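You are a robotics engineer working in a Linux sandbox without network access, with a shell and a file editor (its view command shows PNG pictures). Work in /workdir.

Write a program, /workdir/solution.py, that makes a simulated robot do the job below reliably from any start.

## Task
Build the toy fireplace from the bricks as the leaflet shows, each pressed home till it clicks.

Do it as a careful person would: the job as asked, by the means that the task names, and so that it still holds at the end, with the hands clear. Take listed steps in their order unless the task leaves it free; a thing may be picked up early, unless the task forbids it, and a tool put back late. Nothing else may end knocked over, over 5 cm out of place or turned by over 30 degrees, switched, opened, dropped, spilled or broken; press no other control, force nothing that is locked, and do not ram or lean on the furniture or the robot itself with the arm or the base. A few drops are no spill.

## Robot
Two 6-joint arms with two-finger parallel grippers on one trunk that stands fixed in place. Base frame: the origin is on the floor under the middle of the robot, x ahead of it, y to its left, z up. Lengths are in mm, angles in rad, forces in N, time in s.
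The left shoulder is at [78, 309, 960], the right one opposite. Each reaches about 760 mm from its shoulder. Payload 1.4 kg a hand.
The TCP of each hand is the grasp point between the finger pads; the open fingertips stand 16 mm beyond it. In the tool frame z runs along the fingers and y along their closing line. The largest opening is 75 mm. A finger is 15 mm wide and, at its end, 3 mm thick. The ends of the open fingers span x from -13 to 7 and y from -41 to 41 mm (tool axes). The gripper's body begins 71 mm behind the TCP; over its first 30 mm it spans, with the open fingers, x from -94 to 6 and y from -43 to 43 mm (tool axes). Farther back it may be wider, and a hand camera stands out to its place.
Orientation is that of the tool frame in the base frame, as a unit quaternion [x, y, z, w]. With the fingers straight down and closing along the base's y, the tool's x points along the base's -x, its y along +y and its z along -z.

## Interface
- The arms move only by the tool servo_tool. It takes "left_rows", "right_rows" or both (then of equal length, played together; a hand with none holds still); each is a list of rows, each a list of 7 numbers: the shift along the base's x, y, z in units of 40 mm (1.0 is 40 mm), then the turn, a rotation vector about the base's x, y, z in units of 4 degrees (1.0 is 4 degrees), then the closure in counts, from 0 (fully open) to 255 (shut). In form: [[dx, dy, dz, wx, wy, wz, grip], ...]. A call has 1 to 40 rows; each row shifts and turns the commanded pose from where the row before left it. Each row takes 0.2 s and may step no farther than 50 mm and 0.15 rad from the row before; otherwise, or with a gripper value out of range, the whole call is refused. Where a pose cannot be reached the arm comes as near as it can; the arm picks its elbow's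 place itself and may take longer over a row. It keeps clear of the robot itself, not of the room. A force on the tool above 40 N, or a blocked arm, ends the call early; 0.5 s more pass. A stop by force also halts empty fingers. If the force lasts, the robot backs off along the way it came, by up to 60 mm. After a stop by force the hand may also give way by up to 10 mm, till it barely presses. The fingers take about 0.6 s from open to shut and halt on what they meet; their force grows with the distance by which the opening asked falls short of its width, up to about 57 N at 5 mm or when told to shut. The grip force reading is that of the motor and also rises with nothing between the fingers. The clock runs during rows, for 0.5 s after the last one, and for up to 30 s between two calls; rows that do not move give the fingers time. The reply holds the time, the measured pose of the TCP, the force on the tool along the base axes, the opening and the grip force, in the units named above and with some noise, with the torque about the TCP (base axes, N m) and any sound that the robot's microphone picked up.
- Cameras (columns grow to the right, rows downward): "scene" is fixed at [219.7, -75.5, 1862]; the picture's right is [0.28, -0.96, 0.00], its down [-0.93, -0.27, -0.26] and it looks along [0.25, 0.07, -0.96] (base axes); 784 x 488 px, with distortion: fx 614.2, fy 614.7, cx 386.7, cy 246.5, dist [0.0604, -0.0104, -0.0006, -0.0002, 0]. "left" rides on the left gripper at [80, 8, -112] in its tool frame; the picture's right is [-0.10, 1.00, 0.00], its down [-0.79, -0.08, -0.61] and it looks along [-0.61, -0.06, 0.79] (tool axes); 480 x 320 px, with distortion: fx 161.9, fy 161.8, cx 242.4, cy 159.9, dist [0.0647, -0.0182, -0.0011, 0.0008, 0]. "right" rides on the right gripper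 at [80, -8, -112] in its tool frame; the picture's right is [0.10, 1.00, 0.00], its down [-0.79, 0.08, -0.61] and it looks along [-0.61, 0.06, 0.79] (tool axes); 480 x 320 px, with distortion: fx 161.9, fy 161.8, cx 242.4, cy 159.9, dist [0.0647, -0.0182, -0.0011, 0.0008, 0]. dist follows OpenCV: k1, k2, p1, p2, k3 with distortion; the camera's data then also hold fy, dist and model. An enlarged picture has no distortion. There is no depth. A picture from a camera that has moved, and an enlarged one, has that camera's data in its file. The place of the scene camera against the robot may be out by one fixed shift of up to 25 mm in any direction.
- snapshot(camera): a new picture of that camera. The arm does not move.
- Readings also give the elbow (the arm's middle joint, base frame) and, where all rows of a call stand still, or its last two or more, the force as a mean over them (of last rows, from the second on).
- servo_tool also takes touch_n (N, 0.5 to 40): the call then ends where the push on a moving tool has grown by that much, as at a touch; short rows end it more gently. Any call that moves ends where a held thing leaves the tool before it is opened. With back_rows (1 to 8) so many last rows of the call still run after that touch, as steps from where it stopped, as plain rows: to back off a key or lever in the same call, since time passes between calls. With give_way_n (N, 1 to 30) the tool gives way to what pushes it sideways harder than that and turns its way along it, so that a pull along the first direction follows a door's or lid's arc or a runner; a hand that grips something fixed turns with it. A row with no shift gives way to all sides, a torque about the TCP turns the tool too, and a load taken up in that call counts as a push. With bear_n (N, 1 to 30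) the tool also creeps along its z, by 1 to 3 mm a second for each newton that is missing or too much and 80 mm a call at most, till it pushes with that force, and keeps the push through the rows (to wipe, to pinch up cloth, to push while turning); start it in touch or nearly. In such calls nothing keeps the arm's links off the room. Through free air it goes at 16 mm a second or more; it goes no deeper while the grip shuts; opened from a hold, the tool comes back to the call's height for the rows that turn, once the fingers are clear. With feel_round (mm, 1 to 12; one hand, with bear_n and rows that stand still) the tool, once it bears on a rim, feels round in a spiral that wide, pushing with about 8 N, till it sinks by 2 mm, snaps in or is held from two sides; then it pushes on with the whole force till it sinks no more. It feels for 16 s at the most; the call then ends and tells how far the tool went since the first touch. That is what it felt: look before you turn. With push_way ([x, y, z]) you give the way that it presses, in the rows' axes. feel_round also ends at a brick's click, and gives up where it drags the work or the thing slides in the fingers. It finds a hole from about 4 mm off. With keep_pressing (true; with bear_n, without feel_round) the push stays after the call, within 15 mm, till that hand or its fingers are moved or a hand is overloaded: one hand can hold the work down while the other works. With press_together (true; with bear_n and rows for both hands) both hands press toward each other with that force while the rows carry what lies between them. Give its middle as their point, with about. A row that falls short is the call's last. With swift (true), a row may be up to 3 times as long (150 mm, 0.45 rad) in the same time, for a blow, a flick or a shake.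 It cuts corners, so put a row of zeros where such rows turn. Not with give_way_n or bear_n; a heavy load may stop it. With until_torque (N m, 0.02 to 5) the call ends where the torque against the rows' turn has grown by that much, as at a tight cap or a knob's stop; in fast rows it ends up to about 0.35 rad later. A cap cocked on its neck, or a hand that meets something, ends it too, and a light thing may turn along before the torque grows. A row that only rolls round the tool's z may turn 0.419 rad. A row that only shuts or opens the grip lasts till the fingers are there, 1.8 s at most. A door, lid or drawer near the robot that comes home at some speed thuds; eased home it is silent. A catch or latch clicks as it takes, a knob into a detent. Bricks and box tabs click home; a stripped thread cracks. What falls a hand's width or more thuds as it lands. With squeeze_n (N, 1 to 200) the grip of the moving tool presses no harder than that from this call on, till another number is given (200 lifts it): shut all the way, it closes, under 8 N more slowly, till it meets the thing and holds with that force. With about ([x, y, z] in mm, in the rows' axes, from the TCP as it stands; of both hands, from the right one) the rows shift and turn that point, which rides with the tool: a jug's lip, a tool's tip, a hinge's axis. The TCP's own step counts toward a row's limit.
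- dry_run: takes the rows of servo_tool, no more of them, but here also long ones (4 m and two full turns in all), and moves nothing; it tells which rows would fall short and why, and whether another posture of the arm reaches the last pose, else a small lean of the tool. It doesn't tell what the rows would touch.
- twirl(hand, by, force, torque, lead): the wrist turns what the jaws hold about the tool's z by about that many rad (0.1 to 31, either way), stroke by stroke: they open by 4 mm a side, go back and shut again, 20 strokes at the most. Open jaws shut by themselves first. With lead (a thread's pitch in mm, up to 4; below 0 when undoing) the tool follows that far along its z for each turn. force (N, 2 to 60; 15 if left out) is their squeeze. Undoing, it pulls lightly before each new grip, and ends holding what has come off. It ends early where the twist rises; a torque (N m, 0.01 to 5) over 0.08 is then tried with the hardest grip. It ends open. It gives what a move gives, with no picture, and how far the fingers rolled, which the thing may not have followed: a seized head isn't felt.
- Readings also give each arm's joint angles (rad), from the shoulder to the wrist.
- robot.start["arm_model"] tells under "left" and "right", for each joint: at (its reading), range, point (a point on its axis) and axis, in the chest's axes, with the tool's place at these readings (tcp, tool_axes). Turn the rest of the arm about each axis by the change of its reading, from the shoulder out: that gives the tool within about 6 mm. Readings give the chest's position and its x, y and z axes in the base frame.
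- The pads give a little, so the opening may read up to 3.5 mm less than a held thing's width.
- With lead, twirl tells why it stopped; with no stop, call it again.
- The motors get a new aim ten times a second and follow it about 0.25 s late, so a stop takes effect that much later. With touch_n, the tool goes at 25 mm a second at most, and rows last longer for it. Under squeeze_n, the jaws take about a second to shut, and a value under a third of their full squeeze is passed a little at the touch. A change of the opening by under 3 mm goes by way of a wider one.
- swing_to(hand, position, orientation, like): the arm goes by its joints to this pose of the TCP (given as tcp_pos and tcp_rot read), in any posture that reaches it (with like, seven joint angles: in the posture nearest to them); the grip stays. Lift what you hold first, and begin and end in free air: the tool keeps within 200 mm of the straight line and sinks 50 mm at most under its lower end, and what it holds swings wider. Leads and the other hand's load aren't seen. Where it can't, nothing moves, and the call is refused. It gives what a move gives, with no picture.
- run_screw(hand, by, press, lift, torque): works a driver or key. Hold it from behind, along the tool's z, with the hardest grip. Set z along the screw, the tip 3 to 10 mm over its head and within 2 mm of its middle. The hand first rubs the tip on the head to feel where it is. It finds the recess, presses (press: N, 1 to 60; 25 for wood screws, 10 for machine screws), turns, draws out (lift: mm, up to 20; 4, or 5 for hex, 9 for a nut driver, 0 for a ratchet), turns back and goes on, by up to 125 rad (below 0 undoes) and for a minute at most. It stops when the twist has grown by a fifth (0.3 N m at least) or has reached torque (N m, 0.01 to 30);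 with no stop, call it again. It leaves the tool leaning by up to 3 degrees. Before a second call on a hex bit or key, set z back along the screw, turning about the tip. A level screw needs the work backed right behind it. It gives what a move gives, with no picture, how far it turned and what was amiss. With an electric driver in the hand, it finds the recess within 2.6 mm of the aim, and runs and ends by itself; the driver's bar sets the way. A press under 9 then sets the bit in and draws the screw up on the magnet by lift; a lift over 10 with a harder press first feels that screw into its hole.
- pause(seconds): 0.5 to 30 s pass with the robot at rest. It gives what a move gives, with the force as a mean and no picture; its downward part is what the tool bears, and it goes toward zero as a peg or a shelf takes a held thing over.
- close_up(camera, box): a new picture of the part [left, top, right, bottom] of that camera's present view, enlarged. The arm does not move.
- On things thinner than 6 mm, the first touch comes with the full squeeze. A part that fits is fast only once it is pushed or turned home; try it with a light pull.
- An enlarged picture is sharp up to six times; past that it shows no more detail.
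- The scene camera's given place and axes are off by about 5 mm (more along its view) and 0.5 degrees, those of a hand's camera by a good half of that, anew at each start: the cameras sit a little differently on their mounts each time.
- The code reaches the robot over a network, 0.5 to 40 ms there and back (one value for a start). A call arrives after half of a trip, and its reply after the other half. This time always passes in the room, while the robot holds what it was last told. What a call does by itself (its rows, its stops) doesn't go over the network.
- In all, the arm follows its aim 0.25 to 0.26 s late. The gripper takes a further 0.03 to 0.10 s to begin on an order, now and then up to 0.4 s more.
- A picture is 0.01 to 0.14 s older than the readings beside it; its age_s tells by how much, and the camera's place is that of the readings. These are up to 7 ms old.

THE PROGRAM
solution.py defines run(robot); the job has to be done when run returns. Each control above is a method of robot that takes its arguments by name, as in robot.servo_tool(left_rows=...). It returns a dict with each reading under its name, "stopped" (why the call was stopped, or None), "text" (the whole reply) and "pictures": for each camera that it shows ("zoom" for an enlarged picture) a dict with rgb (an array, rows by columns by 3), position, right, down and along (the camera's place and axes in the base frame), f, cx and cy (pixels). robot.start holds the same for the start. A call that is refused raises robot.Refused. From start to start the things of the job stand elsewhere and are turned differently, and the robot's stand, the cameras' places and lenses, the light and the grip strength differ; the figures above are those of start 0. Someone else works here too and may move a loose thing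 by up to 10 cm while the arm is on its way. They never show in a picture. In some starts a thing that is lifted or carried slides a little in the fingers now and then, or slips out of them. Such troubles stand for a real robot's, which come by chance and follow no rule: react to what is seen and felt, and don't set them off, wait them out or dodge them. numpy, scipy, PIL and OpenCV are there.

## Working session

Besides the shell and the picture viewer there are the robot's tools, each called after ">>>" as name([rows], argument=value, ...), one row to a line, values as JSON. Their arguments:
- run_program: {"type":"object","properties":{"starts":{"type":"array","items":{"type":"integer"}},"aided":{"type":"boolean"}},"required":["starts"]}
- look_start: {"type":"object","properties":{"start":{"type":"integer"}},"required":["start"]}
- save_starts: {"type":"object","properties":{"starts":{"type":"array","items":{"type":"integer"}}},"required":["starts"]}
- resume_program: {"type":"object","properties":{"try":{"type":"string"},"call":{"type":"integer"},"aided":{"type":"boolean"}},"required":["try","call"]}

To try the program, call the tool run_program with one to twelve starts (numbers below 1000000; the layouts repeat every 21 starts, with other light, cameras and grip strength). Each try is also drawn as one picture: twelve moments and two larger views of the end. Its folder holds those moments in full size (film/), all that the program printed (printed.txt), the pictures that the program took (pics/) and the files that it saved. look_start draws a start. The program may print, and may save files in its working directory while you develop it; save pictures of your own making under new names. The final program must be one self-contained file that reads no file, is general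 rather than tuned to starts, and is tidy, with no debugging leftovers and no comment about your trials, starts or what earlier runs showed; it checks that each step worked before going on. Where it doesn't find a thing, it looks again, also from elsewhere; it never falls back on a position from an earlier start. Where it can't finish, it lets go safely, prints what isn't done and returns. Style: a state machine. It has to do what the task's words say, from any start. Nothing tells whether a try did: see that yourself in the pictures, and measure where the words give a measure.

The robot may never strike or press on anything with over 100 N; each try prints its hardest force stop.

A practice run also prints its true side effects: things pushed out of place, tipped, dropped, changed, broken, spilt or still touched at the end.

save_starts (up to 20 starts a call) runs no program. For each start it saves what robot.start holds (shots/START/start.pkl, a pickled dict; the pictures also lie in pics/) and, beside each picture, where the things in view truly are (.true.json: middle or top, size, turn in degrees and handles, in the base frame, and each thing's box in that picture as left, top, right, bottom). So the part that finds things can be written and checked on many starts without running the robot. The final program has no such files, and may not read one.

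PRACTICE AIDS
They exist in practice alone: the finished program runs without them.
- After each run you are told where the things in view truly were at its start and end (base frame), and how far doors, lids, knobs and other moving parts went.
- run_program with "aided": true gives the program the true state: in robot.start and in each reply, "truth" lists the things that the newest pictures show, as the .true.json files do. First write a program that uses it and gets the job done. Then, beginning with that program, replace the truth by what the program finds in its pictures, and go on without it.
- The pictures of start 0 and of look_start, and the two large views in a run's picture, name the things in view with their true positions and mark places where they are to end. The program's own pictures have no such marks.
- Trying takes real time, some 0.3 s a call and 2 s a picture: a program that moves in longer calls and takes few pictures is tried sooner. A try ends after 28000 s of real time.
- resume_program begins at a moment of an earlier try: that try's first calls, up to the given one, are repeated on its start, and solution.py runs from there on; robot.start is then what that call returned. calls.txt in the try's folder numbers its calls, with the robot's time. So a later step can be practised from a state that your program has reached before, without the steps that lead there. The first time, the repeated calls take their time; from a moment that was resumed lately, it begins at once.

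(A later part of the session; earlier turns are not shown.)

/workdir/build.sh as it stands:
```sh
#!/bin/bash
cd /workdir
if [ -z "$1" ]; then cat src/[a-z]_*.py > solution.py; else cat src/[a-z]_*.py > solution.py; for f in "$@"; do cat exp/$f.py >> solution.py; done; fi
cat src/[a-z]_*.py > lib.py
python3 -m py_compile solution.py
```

>>> run_program(starts=[2001,2002,2003,2004,2005,2006,2007,2008,2009], aided=true)

```text
start 2001: the program ran to its end; ended at 2562 s after 989 calls; force stops 0; side effects: toy fireplace on the floor; picture: runs/041_start2001/film.png
truly, at the start (base frame, mm): green base plate middle [483.0, -186.0, 745.0], turned -92.0 degrees; black one-by-four brick middle [426.0, -22.0, 752.0], turned 95.0 degrees; black one-by-four brick middle [512.0, -345.0, 752.0], turned 8.0 degrees; orange two-by-two sloped brick middle [323.0, -244.0, 752.0], turned 98.0 degrees; beige two-by-three building plate middle [338.0, -46.0, 745.0], turned 178.0 degrees; beige two-by-three building plate middle [491.0, -473.0, 745.0], turned -122.0 degrees; red two-by-two brick middle [405.0, 330.0, 752.0], turned -64.0 degrees; red two-by-two brick middle [454.0, 108.0, 752.0], turned 18.0 degrees; red two-by-two brick middle [555.0, 126.0, 752.0], turned 76.0 degrees; red two-by-two brick middle [308.0, -299.0, 752.0], turned -144.0 degrees; white two-by-six arch brick middle [380.0, -336.0, 752.0], turned 70.0 degrees; white one-by-two brick middle [585.0, -302.0, 752.0], turned -4.0 degrees; white one-by-two brick middle [558.0, -64.0, 752.0], turned 147.0 degrees; brown two-by-four building plate middle [590.0, -151.0, 745.0], turned 83.0 degrees; brown two-by-four building plate middle [369.0, 133.0, 745.0], turned -23.0 degrees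; grey two-by-two sloped brick middle [427.0, -481.0, 752.0], turned -12.0 degrees
truly, at the end (base frame, mm): green base plate middle [484.0, -186.0, 745.0], turned -91.0 degrees; black one-by-four brick middle [524.0, -187.0, 758.0], turned -91.0 degrees; black one-by-four brick middle [524.0, -187.0, 777.0], turned -91.0 degrees; orange two-by-two sloped brick middle [500.0, -186.0, 758.0], turned 179.0 degrees; beige two-by-three building plate middle [469.0, -162.0, 752.0], turned 89.0 degrees; beige two-by-three building plate middle [468.0, -210.0, 752.0], turned -91.0 degrees; red two-by-two brick middle [501.0, -138.0, 777.0], turned 89.0 degrees; red two-by-two brick middle [499.0, -234.0, 758.0], turned -1.0 degrees; red two-by-two brick middle [499.0, -234.0, 777.0], turned -1.0 degrees; red two-by-two brick middle [502.0, -138.0, 758.0], turned -91.0 degrees; white two-by-six arch brick middle [500.0, -186.0, 796.0], turned 89.0 degrees; white one-by-two brick middle [502.0, -131.0, 796.0], turned 179.0 degrees; white one-by-two brick middle [499.0, -242.0, 796.0], turned 179.0 degrees; brown two-by-four building plate middle [501.0, -155.0, 809.0], turned 89.0 degrees; brown two-by-four building plate middle [499.0, -218.0, 809.0], turned 89.0 degrees; grey two-by-two sloped brick middle [500.0, -203.0, 822.0], turned -91.0 degrees
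built 16 latched 16 finished False calls 989 real 3515

start 2002: the program ran to its end; ended at 1677 s after 1057 calls; force stops 0; side effects: none; picture: runs/041_start2002/film.png
truly, at the start (base frame, mm): green base plate middle [549.0, 90.0, 745.0], turned -93.0 degrees; black one-by-four brick middle [383.0, 31.0, 752.0], turned 164.0 degrees; black one-by-four brick middle [551.0, -290.0, 752.0], turned 30.0 degrees; orange two-by-two sloped brick middle [481.0, -250.0, 752.0], turned 97.0 degrees; beige two-by-three building plate middle [471.0, 269.0, 745.0], turned 63.0 degrees; beige two-by-three building plate middle [337.0, -331.0, 745.0], turned -134.0 degrees; red two-by-two brick middle [600.0, 376.0, 752.0], turned -94.0 degrees; red two-by-two brick middle [311.0, -2.0, 752.0], turned 109.0 degrees; red two-by-two brick middle [388.0, 290.0, 752.0], turned -92.0 degrees; red two-by-two brick middle [403.0, -165.0, 752.0], turned 92.0 degrees; white two-by-six arch brick middle [331.0, -219.0, 752.0], turned -104.0 degrees; white one-by-two brick middle [399.0, -80.0, 752.0], turned -165.0 degrees; white one-by-two brick middle [395.0, 413.0, 752.0], turned -9.0 degrees; brown two-by-four building plate middle [510.0, 443.0, 745.0], turned -4.0 degrees; brown two-by-four building plate middle [391.0, 158.0, 745.0], turned 52.0 degrees; grey two-by-two sloped brick middle [428.0, -441.0, 752.0], turned -167.0 degrees
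truly, at the end (base frame, mm): green base plate middle [479.0, 127.0, 745.0], turned -91.0 degrees; black one-by-four brick middle [519.0, 126.0, 758.0], turned -91.0 degrees; black one-by-four brick middle [519.0, 126.0, 777.0], turned 89.0 degrees; orange two-by-two sloped brick middle [495.0, 127.0, 758.0], turned 179.0 degrees; beige two-by-three building plate middle [463.0, 151.0, 752.0], turned 89.0 degrees; beige two-by-three building plate middle [463.0, 103.0, 752.0], turned 89.0 degrees; red two-by-two brick middle [494.0, 79.0, 758.0], turned 89.0 degrees; red two-by-two brick middle [496.0, 175.0, 758.0], turned -1.0 degrees; red two-by-two brick middle [494.0, 79.0, 777.0], turned -91.0 degrees; white two-by-six arch brick middle [495.0, 127.0, 796.0], turned -91.0 degrees; white one-by-two brick middle [496.0, 183.0, 796.0], turned -1.0 degrees; white one-by-two brick middle [494.0, 71.0, 796.0], turned 179.0 degrees; brown two-by-four building plate middle [494.0, 95.0, 809.0], turned 89.0 degrees; brown two-by-four building plate middle [495.0, 159.0, 809.0], turned -91.0 degrees; grey two-by-two sloped brick middle [495.0, 111.0, 822.0], turned -91.0 degrees; grey two-by-two sloped brick middle [495.0, 143.0, 822.0], turned 89.0 degrees
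built 19 latched 18 finished False calls 1057 real 1986

start 2003: the program ran to its end; ended at 818 s after 543 calls; force stops 0; side effects: none; picture: runs/041_start2003/film.png
truly, at the start (base frame, mm): green base plate middle [391.0, -15.0, 745.0], turned -90.0 degrees; black one-by-four brick middle [363.0, 436.0, 752.0], turned 23.0 degrees; black one-by-four brick middle [397.0, -333.0, 752.0], turned 27.0 degrees; orange two-by-two sloped brick middle [295.0, -110.0, 752.0], turned -78.0 degrees; beige two-by-three building plate middle [485.0, 27.0, 745.0], turned 25.0 degrees; beige two-by-three building plate middle [486.0, -153.0, 745.0], turned -83.0 degrees; red two-by-two brick middle [348.0, 254.0, 752.0], turned 29.0 degrees; red two-by-two brick middle [519.0, 261.0, 752.0], turned 8.0 degrees; red two-by-two brick middle [565.0, 341.0, 752.0], turned 68.0 degrees; red two-by-two brick middle [234.0, -114.0, 752.0], turned 107.0 degrees; white two-by-six arch brick middle [360.0, -251.0, 752.0], turned 152.0 degrees; white one-by-two brick middle [507.0, -387.0, 752.0], turned -102.0 degrees; white one-by-two brick middle [499.0, 130.0, 752.0], turned 159.0 degrees; brown two-by-four building plate middle [412.0, 136.0, 745.0], turned -68.0 degrees; brown two-by-four building plate middle [249.0, 159.0, 745.0], turned -48.0 degrees; grey two-by-two sloped brick middle [244.0, -294.0, 752.0], turned -84.0 degrees
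truly, at the end (base frame, mm): green base plate middle [382.0, -19.0, 745.0], turned -90.0 degrees; black one-by-four brick middle [342.0, -19.0, 758.0], turned -90.0 degrees; black one-by-four brick middle [342.0, -19.0, 777.0], turned 90.0 degrees; orange two-by-two sloped brick middle [366.0, -19.0, 758.0], turned 0.0 degrees; beige two-by-three building plate middle [398.0, 5.0, 752.0], turned -90.0 degrees; beige two-by-three building plate middle [398.0, -43.0, 752.0], turned -90.0 degrees; red two-by-two brick middle [366.0, -67.0, 758.0], turned 90.0 degrees; red two-by-two brick middle [215.0, 64.0, 752.0], turned 35.0 degrees; red two-by-two brick middle [366.0, -67.0, 777.0], turned 180.0 degrees; white two-by-six arch brick middle [360.0, -251.0, 752.0], turned 152.0 degrees; white one-by-two brick middle [507.0, -387.0, 752.0], turned -102.0 degrees; white one-by-two brick middle [499.0, 130.0, 752.0], turned 159.0 degrees; brown two-by-four building plate middle [412.0, 136.0, 745.0], turned -68.0 degrees; brown two-by-four building plate middle [249.0, 159.0, 745.0], turned -48.0 degrees; grey two-by-two sloped brick middle [244.0, -294.0, 752.0], turned -84.0 degrees; grey two-by-two sloped brick middle [367.0, -399.0, 752.0], turned 0.0 degrees
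built 8 latched 8 finished False calls 543 real 1066

start 2004: the program ran to its end; ended at 1498 s after 962 calls; force stops 0; side effects: none; picture: runs/041_start2004/film.png
truly, at the start (base frame, mm): green base plate middle [548.0, -183.0, 745.0], turned -108.0 degrees; black one-by-four brick middle [440.0, 319.0, 752.0], turned -100.0 degrees; black one-by-four brick middle [628.0, -434.0, 752.0], turned -87.0 degrees; orange two-by-two sloped brick middle [565.0, -526.0, 752.0], turned 4.0 degrees; beige two-by-three building plate middle [405.0, 181.0, 745.0], turned -153.0 degrees; beige two-by-three building plate middle [484.0, -49.0, 745.0], turned -171.0 degrees; red two-by-two brick middle [626.0, -52.0, 752.0], turned 4.0 degrees; red two-by-two brick middle [604.0, 219.0, 752.0], turned -132.0 degrees; red two-by-two brick middle [424.0, 97.0, 752.0], turned 111.0 degrees; red two-by-two brick middle [493.0, -487.0, 752.0], turned -115.0 degrees; white two-by-six arch brick middle [472.0, -348.0, 752.0], turned 54.0 degrees; white one-by-two brick middle [650.0, -124.0, 752.0], turned -50.0 degrees; white one-by-two brick middle [573.0, -29.0, 752.0], turned -140.0 degrees; brown two-by-four building plate middle [498.0, 31.0, 745.0], turned -55.0 degrees; brown two-by-four building plate middle [684.0, 94.0, 745.0], turned -143.0 degrees; grey two-by-two sloped brick middle [583.0, -334.0, 752.0], turned 83.0 degrees
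truly, at the end (base frame, mm): green base plate middle [514.0, -203.0, 745.0], turned -106.0 degrees; black one-by-four brick middle [475.0, -191.0, 758.0], turned 74.0 degrees; black one-by-four brick middle [476.0, -191.0, 777.0], turned -106.0 degrees; orange two-by-two sloped brick middle [499.0, -198.0, 758.0], turned -16.0 degrees; beige two-by-three building plate middle [536.0, -184.0, 752.0], turned 74.0 degrees; beige two-by-three building plate middle [522.0, -230.0, 752.0], turned 74.0 degrees; red two-by-two brick middle [485.0, -244.0, 777.0], turned -17.0 degrees; red two-by-two brick middle [512.0, -152.0, 777.0], turned -16.0 degrees; red two-by-two brick middle [512.0, -152.0, 758.0], turned 164.0 degrees; red two-by-two brick middle [485.0, -244.0, 758.0], turned 164.0 degrees; white two-by-six arch brick middle [498.0, -198.0, 796.0], turned 74.0 degrees; white one-by-two brick middle [514.0, -145.0, 797.0], turned -16.0 degrees; white one-by-two brick middle [483.0, -252.0, 797.0], turned 164.0 degrees; brown two-by-four building plate middle [489.0, -229.0, 809.0], turned -106.0 degrees; brown two-by-four building plate middle [507.0, -168.0, 809.0], turned 74.0 degrees; grey two-by-two sloped brick middle [494.0, -214.0, 822.0], turned -106.0 degrees
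built 19 latched 19 finished True calls 962 real 1733

start 2005: the program ran to its end; ended at 576 s after 341 calls; force stops 0; side effects: none; picture: runs/041_start2005/film.png
truly, at the start (base frame, mm): green base plate middle [552.0, -141.0, 745.0], turned 98.0 degrees; black one-by-four brick middle [622.0, 60.0, 752.0], turned 134.0 degrees; black one-by-four brick middle [412.0, -514.0, 752.0], turned -135.0 degrees; orange two-by-two sloped brick middle [447.0, -263.0, 752.0], turned -129.0 degrees; beige two-by-three building plate middle [459.0, 279.0, 745.0], turned 39.0 degrees; beige two-by-three building plate middle [673.0, -99.0, 745.0], turned 113.0 degrees; red two-by-two brick middle [478.0, 44.0, 752.0], turned -175.0 degrees; red two-by-two brick middle [377.0, 43.0, 752.0], turned 29.0 degrees; red two-by-two brick middle [460.0, 109.0, 752.0], turned 131.0 degrees; red two-by-two brick middle [627.0, -307.0, 752.0], turned 78.0 degrees; white two-by-six arch brick middle [521.0, -421.0, 752.0], turned 87.0 degrees; white one-by-two brick middle [478.0, -316.0, 752.0], turned 173.0 degrees; white one-by-two brick middle [393.0, 374.0, 752.0], turned -178.0 degrees; brown two-by-four building plate middle [574.0, 177.0, 745.0], turned 95.0 degrees; brown two-by-four building plate middle [551.0, 32.0, 745.0], turned 96.0 degrees; grey two-by-two sloped brick middle [487.0, -512.0, 752.0], turned -132.0 degrees
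truly, at the end (base frame, mm): green base plate middle [512.0, -141.0, 745.0], turned 97.0 degrees; black one-by-four brick middle [552.0, -136.0, 777.0], turned 97.0 degrees; black one-by-four brick middle [552.0, -136.0, 758.0], turned -83.0 degrees; orange two-by-two sloped brick middle [528.0, -139.0, 758.0], turned -173.0 degrees; beige two-by-three building plate middle [499.0, -166.0, 752.0], turned -83.0 degrees; beige two-by-three building plate middle [428.0, -150.0, 745.0], turned -87.0 degrees; red two-by-two brick middle [478.0, 44.0, 752.0], turned -175.0 degrees; red two-by-two brick middle [386.0, -221.0, 752.0], turned -60.0 degrees; red two-by-two brick middle [460.0, 109.0, 752.0], turned 131.0 degrees; red two-by-two brick middle [627.0, -307.0, 752.0], turned 78.0 degrees; white two-by-six arch brick middle [521.0, -421.0, 752.0], turned 87.0 degrees; white one-by-two brick middle [478.0, -316.0, 752.0], turned 173.0 degrees; white one-by-two brick middle [393.0, 374.0, 752.0], turned -178.0 degrees; brown two-by-four building plate middle [574.0, 177.0, 745.0], turned 95.0 degrees; brown two-by-four building plate middle [551.0, 32.0, 745.0], turned 96.0 degrees; grey two-by-two sloped brick middle [487.0, -512.0, 752.0], turned -132.0 degrees
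built 4 latched 4 finished False calls 341 real 879

start 2006: the program ran to its end; ended at 1229 s after 781 calls; force stops 0; side effects: none; picture: runs/041_start2006/film.png
truly, at the start (base frame, mm): green base plate middle [473.0, -53.0, 745.0], turned 159.0 degrees; black one-by-four brick middle [425.0, -177.0, 752.0], turned 178.0 degrees; black one-by-four brick middle [333.0, -158.0, 752.0], turned 120.0 degrees; orange two-by-two sloped brick middle [558.0, -277.0, 752.0], turned 3.0 degrees; beige two-by-three building plate middle [521.0, -177.0, 745.0], turned -17.0 degrees; beige two-by-three building plate middle [352.0, -534.0, 745.0], turned 130.0 degrees; red two-by-two brick middle [336.0, -47.0, 752.0], turned 38.0 degrees; red two-by-two brick middle [415.0, 143.0, 752.0], turned -49.0 degrees; red two-by-two brick middle [512.0, 114.0, 752.0], turned -138.0 degrees; red two-by-two brick middle [457.0, -333.0, 752.0], turned -156.0 degrees; white two-by-six arch brick middle [481.0, -458.0, 752.0], turned -132.0 degrees; white one-by-two brick middle [549.0, -337.0, 752.0], turned 23.0 degrees; white one-by-two brick middle [521.0, 187.0, 752.0], turned -1.0 degrees; brown two-by-four building plate middle [548.0, 298.0, 745.0], turned 121.0 degrees; brown two-by-four building plate middle [379.0, -296.0, 745.0], turned 176.0 degrees; grey two-by-two sloped brick middle [618.0, -344.0, 752.0], turned 23.0 degrees
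truly, at the end (base frame, mm): green base plate middle [431.0, -20.0, 745.0], turned 145.0 degrees; black one-by-four brick middle [409.0, -53.0, 777.0], turned 145.0 degrees; black one-by-four brick middle [409.0, -53.0, 758.0], turned 145.0 degrees; orange two-by-two sloped brick middle [422.0, -34.0, 758.0], turned 55.0 degrees; beige two-by-three building plate middle [460.0, -21.0, 752.0], turned -35.0 degrees; beige two-by-three building plate middle [421.0, 6.0, 752.0], turned -35.0 degrees; red two-by-two brick middle [462.0, -61.0, 777.0], turned -125.0 degrees; red two-by-two brick middle [383.0, -6.0, 758.0], turned -35.0 degrees; red two-by-two brick middle [383.0, -6.0, 777.0], turned -125.0 degrees; red two-by-two brick middle [462.0, -61.0, 758.0], turned -35.0 degrees; white two-by-six arch brick middle [422.0, -34.0, 796.0], turned 145.0 degrees; white one-by-two brick middle [468.0, -65.0, 796.0], turned 55.0 degrees; white one-by-two brick middle [376.0, -2.0, 796.0], turned -125.0 degrees; brown two-by-four building plate middle [396.0, -15.0, 809.0], turned 145.0 degrees; brown two-by-four building plate middle [449.0, -52.0, 809.0], turned 145.0 degrees; grey two-by-two sloped brick middle [409.0, -24.0, 822.0], turned 145.0 degrees
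built 19 latched 19 finished True calls 781 real 1437

start 2007: the program ran to its end; ended at 1347 s after 850 calls; force stops 0; side effects: none; picture: runs/041_start2007/film.png
truly, at the start (base frame, mm): green base plate middle [547.0, -202.0, 745.0], turned -91.0 degrees; black one-by-four brick middle [532.0, 239.0, 752.0], turned 14.0 degrees; black one-by-four brick middle [395.0, -424.0, 752.0], turned -28.0 degrees; orange two-by-two sloped brick middle [483.0, -591.0, 752.0], turned 168.0 degrees; beige two-by-three building plate middle [704.0, 220.0, 745.0], turned -5.0 degrees; beige two-by-three building plate middle [449.0, -256.0, 745.0], turned 174.0 degrees; red two-by-two brick middle [381.0, 33.0, 752.0], turned 59.0 degrees; red two-by-two brick middle [535.0, -23.0, 752.0], turned -31.0 degrees; red two-by-two brick middle [527.0, -87.0, 752.0], turned -2.0 degrees; red two-by-two brick middle [567.0, -342.0, 752.0], turned 125.0 degrees; white two-by-six arch brick middle [678.0, -237.0, 752.0], turned -146.0 degrees; white one-by-two brick middle [368.0, -542.0, 752.0], turned -79.0 degrees; white one-by-two brick middle [731.0, 43.0, 752.0], turned 163.0 degrees; brown two-by-four building plate middle [494.0, 51.0, 745.0], turned 118.0 degrees; brown two-by-four building plate middle [386.0, -184.0, 745.0], turned -107.0 degrees; grey two-by-two sloped brick middle [641.0, -363.0, 752.0], turned -155.0 degrees
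truly, at the end (base frame, mm): green base plate middle [513.0, -205.0, 745.0], turned -78.0 degrees; black one-by-four brick middle [474.0, -214.0, 777.0], turned 102.0 degrees; black one-by-four brick middle [474.0, -214.0, 758.0], turned 102.0 degrees; orange two-by-two sloped brick middle [498.0, -209.0, 758.0], turned 12.0 degrees; beige two-by-three building plate middle [524.0, -179.0, 752.0], turned 102.0 degrees; beige two-by-three building plate middle [534.0, -225.0, 752.0], turned -78.0 degrees; red two-by-two brick middle [508.0, -256.0, 758.0], turned 102.0 degrees; red two-by-two brick middle [487.0, -162.0, 777.0], turned -78.0 degrees; red two-by-two brick middle [487.0, -162.0, 758.0], turned 12.0 degrees; red two-by-two brick middle [508.0, -256.0, 777.0], turned 12.0 degrees; white two-by-six arch brick middle [498.0, -209.0, 796.0], turned -78.0 degrees; white one-by-two brick middle [510.0, -263.0, 797.0], turned 12.0 degrees; white one-by-two brick middle [486.0, -154.0, 797.0], turned 12.0 degrees; brown two-by-four building plate middle [491.0, -177.0, 809.0], turned 102.0 degrees; brown two-by-four building plate middle [504.0, -240.0, 809.0], turned -78.0 degrees; grey two-by-two sloped brick middle [494.0, -193.0, 822.0], turned 102.0 degrees
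built 19 latched 19 finished True calls 850 real 1596

start 2008: the program ran to its end; ended at 1367 s after 834 calls; force stops 0; side effects: none; picture: runs/041_start2008/film.png
truly, at the start (base frame, mm): green base plate middle [486.0, -8.0, 745.0], turned 125.0 degrees; black one-by-four brick middle [411.0, 336.0, 752.0], turned -4.0 degrees; black one-by-four brick middle [524.0, -385.0, 752.0], turned 5.0 degrees; orange two-by-two sloped brick middle [363.0, -54.0, 752.0], turned -141.0 degrees; beige two-by-three building plate middle [678.0, -13.0, 745.0], turned 92.0 degrees; beige two-by-three building plate middle [485.0, -327.0, 745.0], turned -92.0 degrees; red two-by-two brick middle [675.0, 310.0, 752.0], turned -172.0 degrees; red two-by-two brick middle [646.0, 99.0, 752.0], turned -164.0 degrees; red two-by-two brick middle [432.0, 157.0, 752.0], turned 100.0 degrees; red two-by-two brick middle [616.0, -86.0, 752.0], turned -162.0 degrees; white two-by-six arch brick middle [502.0, -189.0, 752.0], turned -87.0 degrees; white one-by-two brick middle [600.0, -318.0, 752.0], turned 98.0 degrees; white one-by-two brick middle [557.0, 121.0, 752.0], turned -179.0 degrees; brown two-by-four building plate middle [550.0, 346.0, 745.0], turned 107.0 degrees; brown two-by-four building plate middle [565.0, 210.0, 745.0], turned -46.0 degrees; grey two-by-two sloped brick middle [693.0, -275.0, 752.0], turned -86.0 degrees
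truly, at the end (base frame, mm): green base plate middle [442.0, -11.0, 745.0], turned 126.0 degrees; black one-by-four brick middle [409.0, -34.0, 777.0], turned -54.0 degrees; black one-by-four brick middle [409.0, -34.0, 758.0], turned 126.0 degrees; orange two-by-two sloped brick middle [429.0, -20.0, 758.0], turned 36.0 degrees; beige two-by-three building plate middle [469.0, -21.0, 752.0], turned 126.0 degrees; beige two-by-three building plate middle [441.0, 18.0, 752.0], turned -54.0 degrees; red two-by-two brick middle [457.0, -59.0, 777.0], turned 126.0 degrees; red two-by-two brick middle [401.0, 19.0, 777.0], turned -144.0 degrees; red two-by-two brick middle [457.0, -59.0, 758.0], turned 36.0 degrees; red two-by-two brick middle [401.0, 19.0, 758.0], turned -144.0 degrees; white two-by-six arch brick middle [429.0, -20.0, 797.0], turned -54.0 degrees; white one-by-two brick middle [462.0, -66.0, 797.0], turned 36.0 degrees; white one-by-two brick middle [396.0, 25.0, 797.0], turned 36.0 degrees; brown two-by-four building plate middle [448.0, -46.0, 809.0], turned 126.0 degrees; brown two-by-four building plate middle [411.0, 6.0, 809.0], turned -54.0 degrees; grey two-by-two sloped brick middle [420.0, -7.0, 822.0], turned 126.0 degrees
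built 19 latched 19 finished True calls 834 real 1708

start 2009: the program ran to its end; ended at 1364 s after 803 calls; force stops 0; side effects: none; picture: runs/041_start2009/film.png
truly, at the start (base frame, mm): green base plate middle [489.0, -51.0, 745.0], turned -96.0 degrees; black one-by-four brick middle [601.0, 87.0, 752.0], turned -166.0 degrees; black one-by-four brick middle [603.0, -194.0, 752.0], turned -23.0 degrees; orange two-by-two sloped brick middle [444.0, -195.0, 752.0], turned 41.0 degrees; beige two-by-three building plate middle [366.0, -247.0, 745.0], turned 143.0 degrees; beige two-by-three building plate middle [346.0, -509.0, 745.0], turned 18.0 degrees; red two-by-two brick middle [410.0, 150.0, 752.0], turned -68.0 degrees; red two-by-two brick middle [378.0, 32.0, 752.0], turned 118.0 degrees; red two-by-two brick middle [486.0, 98.0, 752.0], turned 170.0 degrees; red two-by-two brick middle [554.0, -566.0, 752.0], turned -105.0 degrees; white two-by-six arch brick middle [465.0, -429.0, 752.0], turned -115.0 degrees; white one-by-two brick middle [589.0, -499.0, 752.0], turned 97.0 degrees; white one-by-two brick middle [340.0, 224.0, 752.0], turned -170.0 degrees; brown two-by-four building plate middle [363.0, -129.0, 745.0], turned -39.0 degrees; brown two-by-four building plate middle [466.0, 183.0, 745.0], turned -85.0 degrees; grey two-by-two sloped brick middle [434.0, -286.0, 752.0], turned 145.0 degrees
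truly, at the end (base frame, mm): green base plate middle [469.0, -63.0, 745.0], turned -82.0 degrees; black one-by-four brick middle [429.0, -68.0, 777.0], turned -82.0 degrees; black one-by-four brick middle [429.0, -68.0, 758.0], turned 98.0 degrees; orange two-by-two sloped brick middle [453.0, -65.0, 758.0], turned 8.0 degrees; beige two-by-three building plate middle [488.0, -84.0, 752.0], turned 98.0 degrees; beige two-by-three building plate middle [481.0, -37.0, 752.0], turned 98.0 degrees; red two-by-two brick middle [446.0, -18.0, 777.0], turned 8.0 degrees; red two-by-two brick middle [459.0, -113.0, 758.0], turned 98.0 degrees; red two-by-two brick middle [446.0, -18.0, 758.0], turned -172.0 degrees; red two-by-two brick middle [459.0, -113.0, 777.0], turned 8.0 degrees; white two-by-six arch brick middle [453.0, -65.0, 796.0], turned 98.0 degrees; white one-by-two brick middle [460.0, -121.0, 797.0], turned -172.0 degrees; white one-by-two brick middle [445.0, -10.0, 796.0], turned -172.0 degrees; brown two-by-four building plate middle [448.0, -33.0, 809.0], turned 98.0 degrees; brown two-by-four building plate middle [457.0, -97.0, 809.0], turned 98.0 degrees; grey two-by-two sloped brick middle [451.0, -49.0, 822.0], turned 98.0 degrees
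built 19 latched 19 finished True calls 803 real 1861
```

```bash
cd /workdir && ./build.sh && wc -l solution.py && ./py st.py 041; ls runs | tail -12
```

```text
2486 solution.py
041_start2001 bro~: bla:P bla:P ora:! ora~:! ora~: ora:P bei:!|nnP bei:|P red:! red~: red:pnP red:P red~: red:pnP red~: red:P whi:P whi:nP whi:P bro:P bro:P gre:pR gre:nnPO| gre:T!!!
      163 !! CARRY: TEST DROP of orange sloped brick at [365 -210 815]
      176 !! PICK: the orange sloped brick is not where it was
      242 !! CARRY: TEST DROP of beige 2x3 plate at [454 -165 822]
      304 !! CARRY: TEST DROP of red 2x2 brick at [478 -175 830]
      675 !! CARRY: TEST DROP of grey 2x2 brick at [462 -177 891]
      988 !! SEARCH: not found: grey 2x2 brick
      988 !! Not done: grey 2x2 brick, yellow round brick, yellow round brick
041_start2002 gre~:D gre~:K bla:P bla~: bla:!|! bla~: bla~: bla:P ora~: ora:P bei:n|P bei~: bei:|nP red:! red:nnP red:P red:P red~: red:! red:P whi:! whi:npnpnnpnP whi~: whi:P whi:nP bro:P bro:P gre~: gre:P gre~: gre:npRO| yel:pnOnP yel:P gre~: gre:pOr|pr|pr|pr|pr|pr|nnnnnpr|!|!|!|!|!|!|!|!|nnnpr|pnpr|pr!
      150 !! CARRY: TEST DROP of black 1x4 brick at [527 144 816]
      154 !! PRESS: the black 1x4 brick is not seen at its place
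      358 !! CARRY: TEST DROP of red 2x2 brick at [341 13 836]
      462 !! CARRY: TEST DROP of red 2x2 brick at [431 11 811]
      500 !! CARRY: TEST DROP of white 1x2 brick at [409 388 837]
      967 !! PRESS: no fingertip gets onto the beige 2x3 plate
      969 !! PRESS: no fingertip gets onto the beige 2x3 plate
      971 !! PRESS: no fingertip gets onto the orange sloped brick
      973 !! PRESS: no fingertip gets onto the black 1x4 brick
      975 !! PRESS: no fingertip gets onto the black 1x4 brick
      977 !! PRESS: no fingertip gets onto the orange sloped brick
      979 !! PRESS: no fingertip gets onto the beige 2x3 plate
      981 !! PRESS: no fingertip gets onto the beige 2x3 plate
      1056 !! Not done: the click of a brick that is in place
041_start2003 bla:P bla:P ora:!OpR bei:! bei:|P bei:|P red:T! red:nnnpOr| red:! red:OpOR red:pR red~:! red~:! red~:! red~:! red~:! red~:! red~:! red~:! red~:! red~:! red~:! red~:! red~:! red~:! red~:! red~:! red~:!!
      150 !! CARRY: something is under the orange sloped brick
      174 !! PICK: the beige 2x3 plate is not where it was
      259 !! CARRY: TEST DROP of red 2x2 brick at [319 -23 962]
      370 !! CARRY: TEST DROP of red 2x2 brick at [223 -116 805]
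      433 !! PICK: the left arm fell short
      440 !! PICK: the left arm fell short
      447 !! PICK: the left arm fell short
      454 !! PICK: the left arm fell short
      461 !! PICK: the left arm fell short
      468 !! PICK: the left arm fell short
      475 !! PICK: the left arm fell short
      482 !! PICK: the left arm fell short
      489 !! PICK: the left arm fell short
      496 !! PICK: the left arm fell short
      503 !! PICK: the left arm fell short
      510 !! PICK: the left arm fell short
      517 !! PICK: the left arm fell short
      524 !! PICK: the left arm fell short
      531 !! PICK: the left arm fell short
      538 !! PICK: the left arm fell short
      540 !! CHOOSE: no way is found to go on
      540 !! Not done: red 2x2 brick, white arch, white 1x2 brick, white 1x2 brick, brown 2x4 plate, brown 2x4 plate, grey sloped brick, grey sloped brick, grey
041_start2004 gre~:D whi~: bro~:K bla~: bla:nP bla~: bla:P ora~: ora:! ora:nP bei:|P bei~: bei:|P red:pR red:nP red~:! red~: red:OpR red~: red:nP whi~: whi:nP whi:P whi~: whi:P bro~: bro:! bro~: bro:P bro~: bro:nP gre:T! gre:pnP gre~: gre:pR yel~: yel:T! yel~: yel:P yel~: yel:nnnP gre:nP
      225 !! CARRY: TEST DROP of orange sloped brick at [521 -386 810]
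      403 !! PICK: the red 2x2 brick is not where it was
      638 !! CARRY: TEST DROP of brown 2x4 plate at [454 -166 862]
      735 !! CARRY: TEST DROP of grey sloped brick at [415 -479 861]
      834 !! CARRY: TEST DROP of yellow round brick at [473 -44 892]
      962 !! The fireplace is built.
041_start2005 gre~: gre~:D bei~: bla:nnP bla~: bla:P ora:P bei~: bei:! bei:|P bei~: bei:! red~: yel~:!!!!!!!!!!!!!!!!
      241 !! CARRY: TEST DROP of beige 2x3 plate at [421 -77 809]
      304 !! CARRY: TEST DROP of beige 2x3 plate at [464 -146 814]
      340 !! CHOOSE: no way is found to go on
      340 !! CHOOSE: no way is found to go on
      340 !! CHOOSE: no way is found to go on
      340 !! CHOOSE: no way is found to go on
      340 !! CHOOSE: no way is found to go on
      340 !! CHOOSE: no way is found to go on
      340 !! CHOOSE: no way is found to go on
      340 !! CHOOSE: no way is found to go on
      340 !! CHOOSE: no way is found to go on
      340 !! CHOOSE: no way is found to go on
      340 !! CHOOSE: no way is found to go on
      340 !! CHOOSE: no way is found to go on
      340 !! CHOOSE: no way is found to go on
      340 !! CHOOSE: no way is found to go on
      340 !! CHOOSE: no way is found to go on
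      340 !! Not done: beige 2x3 plate, red 2x2 brick, red 2x2 brick, red 2x2 brick, red 2x2 brick, white arch, white 1x2 brick, white 1x2 brick, brown 2x4 plat
041_start2006 gre~:D bla:! bla:P bla:! bla:P ora~: ora:! ora~: ora:nnnnpR bei:n|nP bei:nnn|nP red:nnnP red:OpOr|P red:P red:nP whi:! whi:P whi:nP whi:P bro:P bro:nnP gre:P gre~: gre:PO| yel:n gre:nnnP yel:P
      109 !! CARRY: TEST DROP of black 1x4 brick at [423 -137 805]
      147 !! CARRY: TEST DROP of black 1x4 brick at [423 -129 828]
      202 !! CARRY: TEST DROP of orange sloped brick at [406 -3 859]
      478 !! CARRY: TEST DROP of white 1x2 brick at [539 -248 827]
      781 !! The fireplace is built.
041_start2007 gre~:D gre~:D whi~:K bla:nP bla~: bla:P ora~: ora:pOr bei:! bei~: bei~: bei:nn|P bei~: bei:n|nP red:nP red:! red:nP red:P red:P whi:P whi~: whi:P whi~: whi:! whi:P bro:P bro~: bro:P gre:nnP gre~: gre:OpOr|P gre:T! gre:P yel:P yel~: yel:pnn
      225 !! CARRY: TEST DROP of beige 2x3 plate at [457 -254 833]
      402 !! CARRY: TEST DROP of red 2x2 brick at [518 -93 809]
      568 !! CARRY: TEST DROP of white 1x2 brick at [436 -49 816]
      749 !! CARRY: TEST DROP of grey 2x2 brick at [460 -264 873]
      850 !! The fireplace is built.
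041_start2008 gre~:D gre~:D bei~:K bei~: bla:P bla:! bla:nnnpnP ora:! ora~: ora:P bei:|P bei~: bei:n|P red:P red~: red:nP red~: red:nP red~: red:P whi:pnP whi:nP whi~: whi:P bro:T! bro:P bro:P gre:P gre~: gre:OpR gre:T! gre:P yel:pnn yel:nP
      165 !! CARRY: TEST DROP of black 1x4 brick at [456 212 811]
      214 !! CARRY: TEST DROP of orange sloped brick at [354 -10 866]
      608 !! CARRY: TEST DROP of brown 2x4 plate at [551 154 860]
      739 !! CARRY: TEST DROP of grey 2x2 brick at [565 -176 888]
      834 !! The fireplace is built.
041_start2009 gre~:D bla:P bla:! bla~: bla~: bla:P ora:nOP bei:! bei~: bei:|P bei:nnn|P red:!|nnnP red:pnP red:P red:nP whi:P whi:P whi:nP bro:OpnP bro~: bro:npR gre:T! gre:pR gre:P yel:P yel:P gre:nnP
      135 !! CARRY: TEST DROP of black 1x4 brick at [472 -34 831]
      289 !! CARRY: TEST DROP of beige 2x3 plate at [466 -93 836]
      403 !! CARRY: TEST DROP of red 2x2 brick at [450 -125 830]
      666 !! CARRY: TEST DROP of grey sloped brick at [440 -275 860]
      803 !! The fireplace is built.
040_start1010
040_start1011
040_start1012
041_start2001
041_start2002
041_start2003
041_start2004
041_start2005
041_start2006
041_start2007
041_start2008
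041_start2009
```

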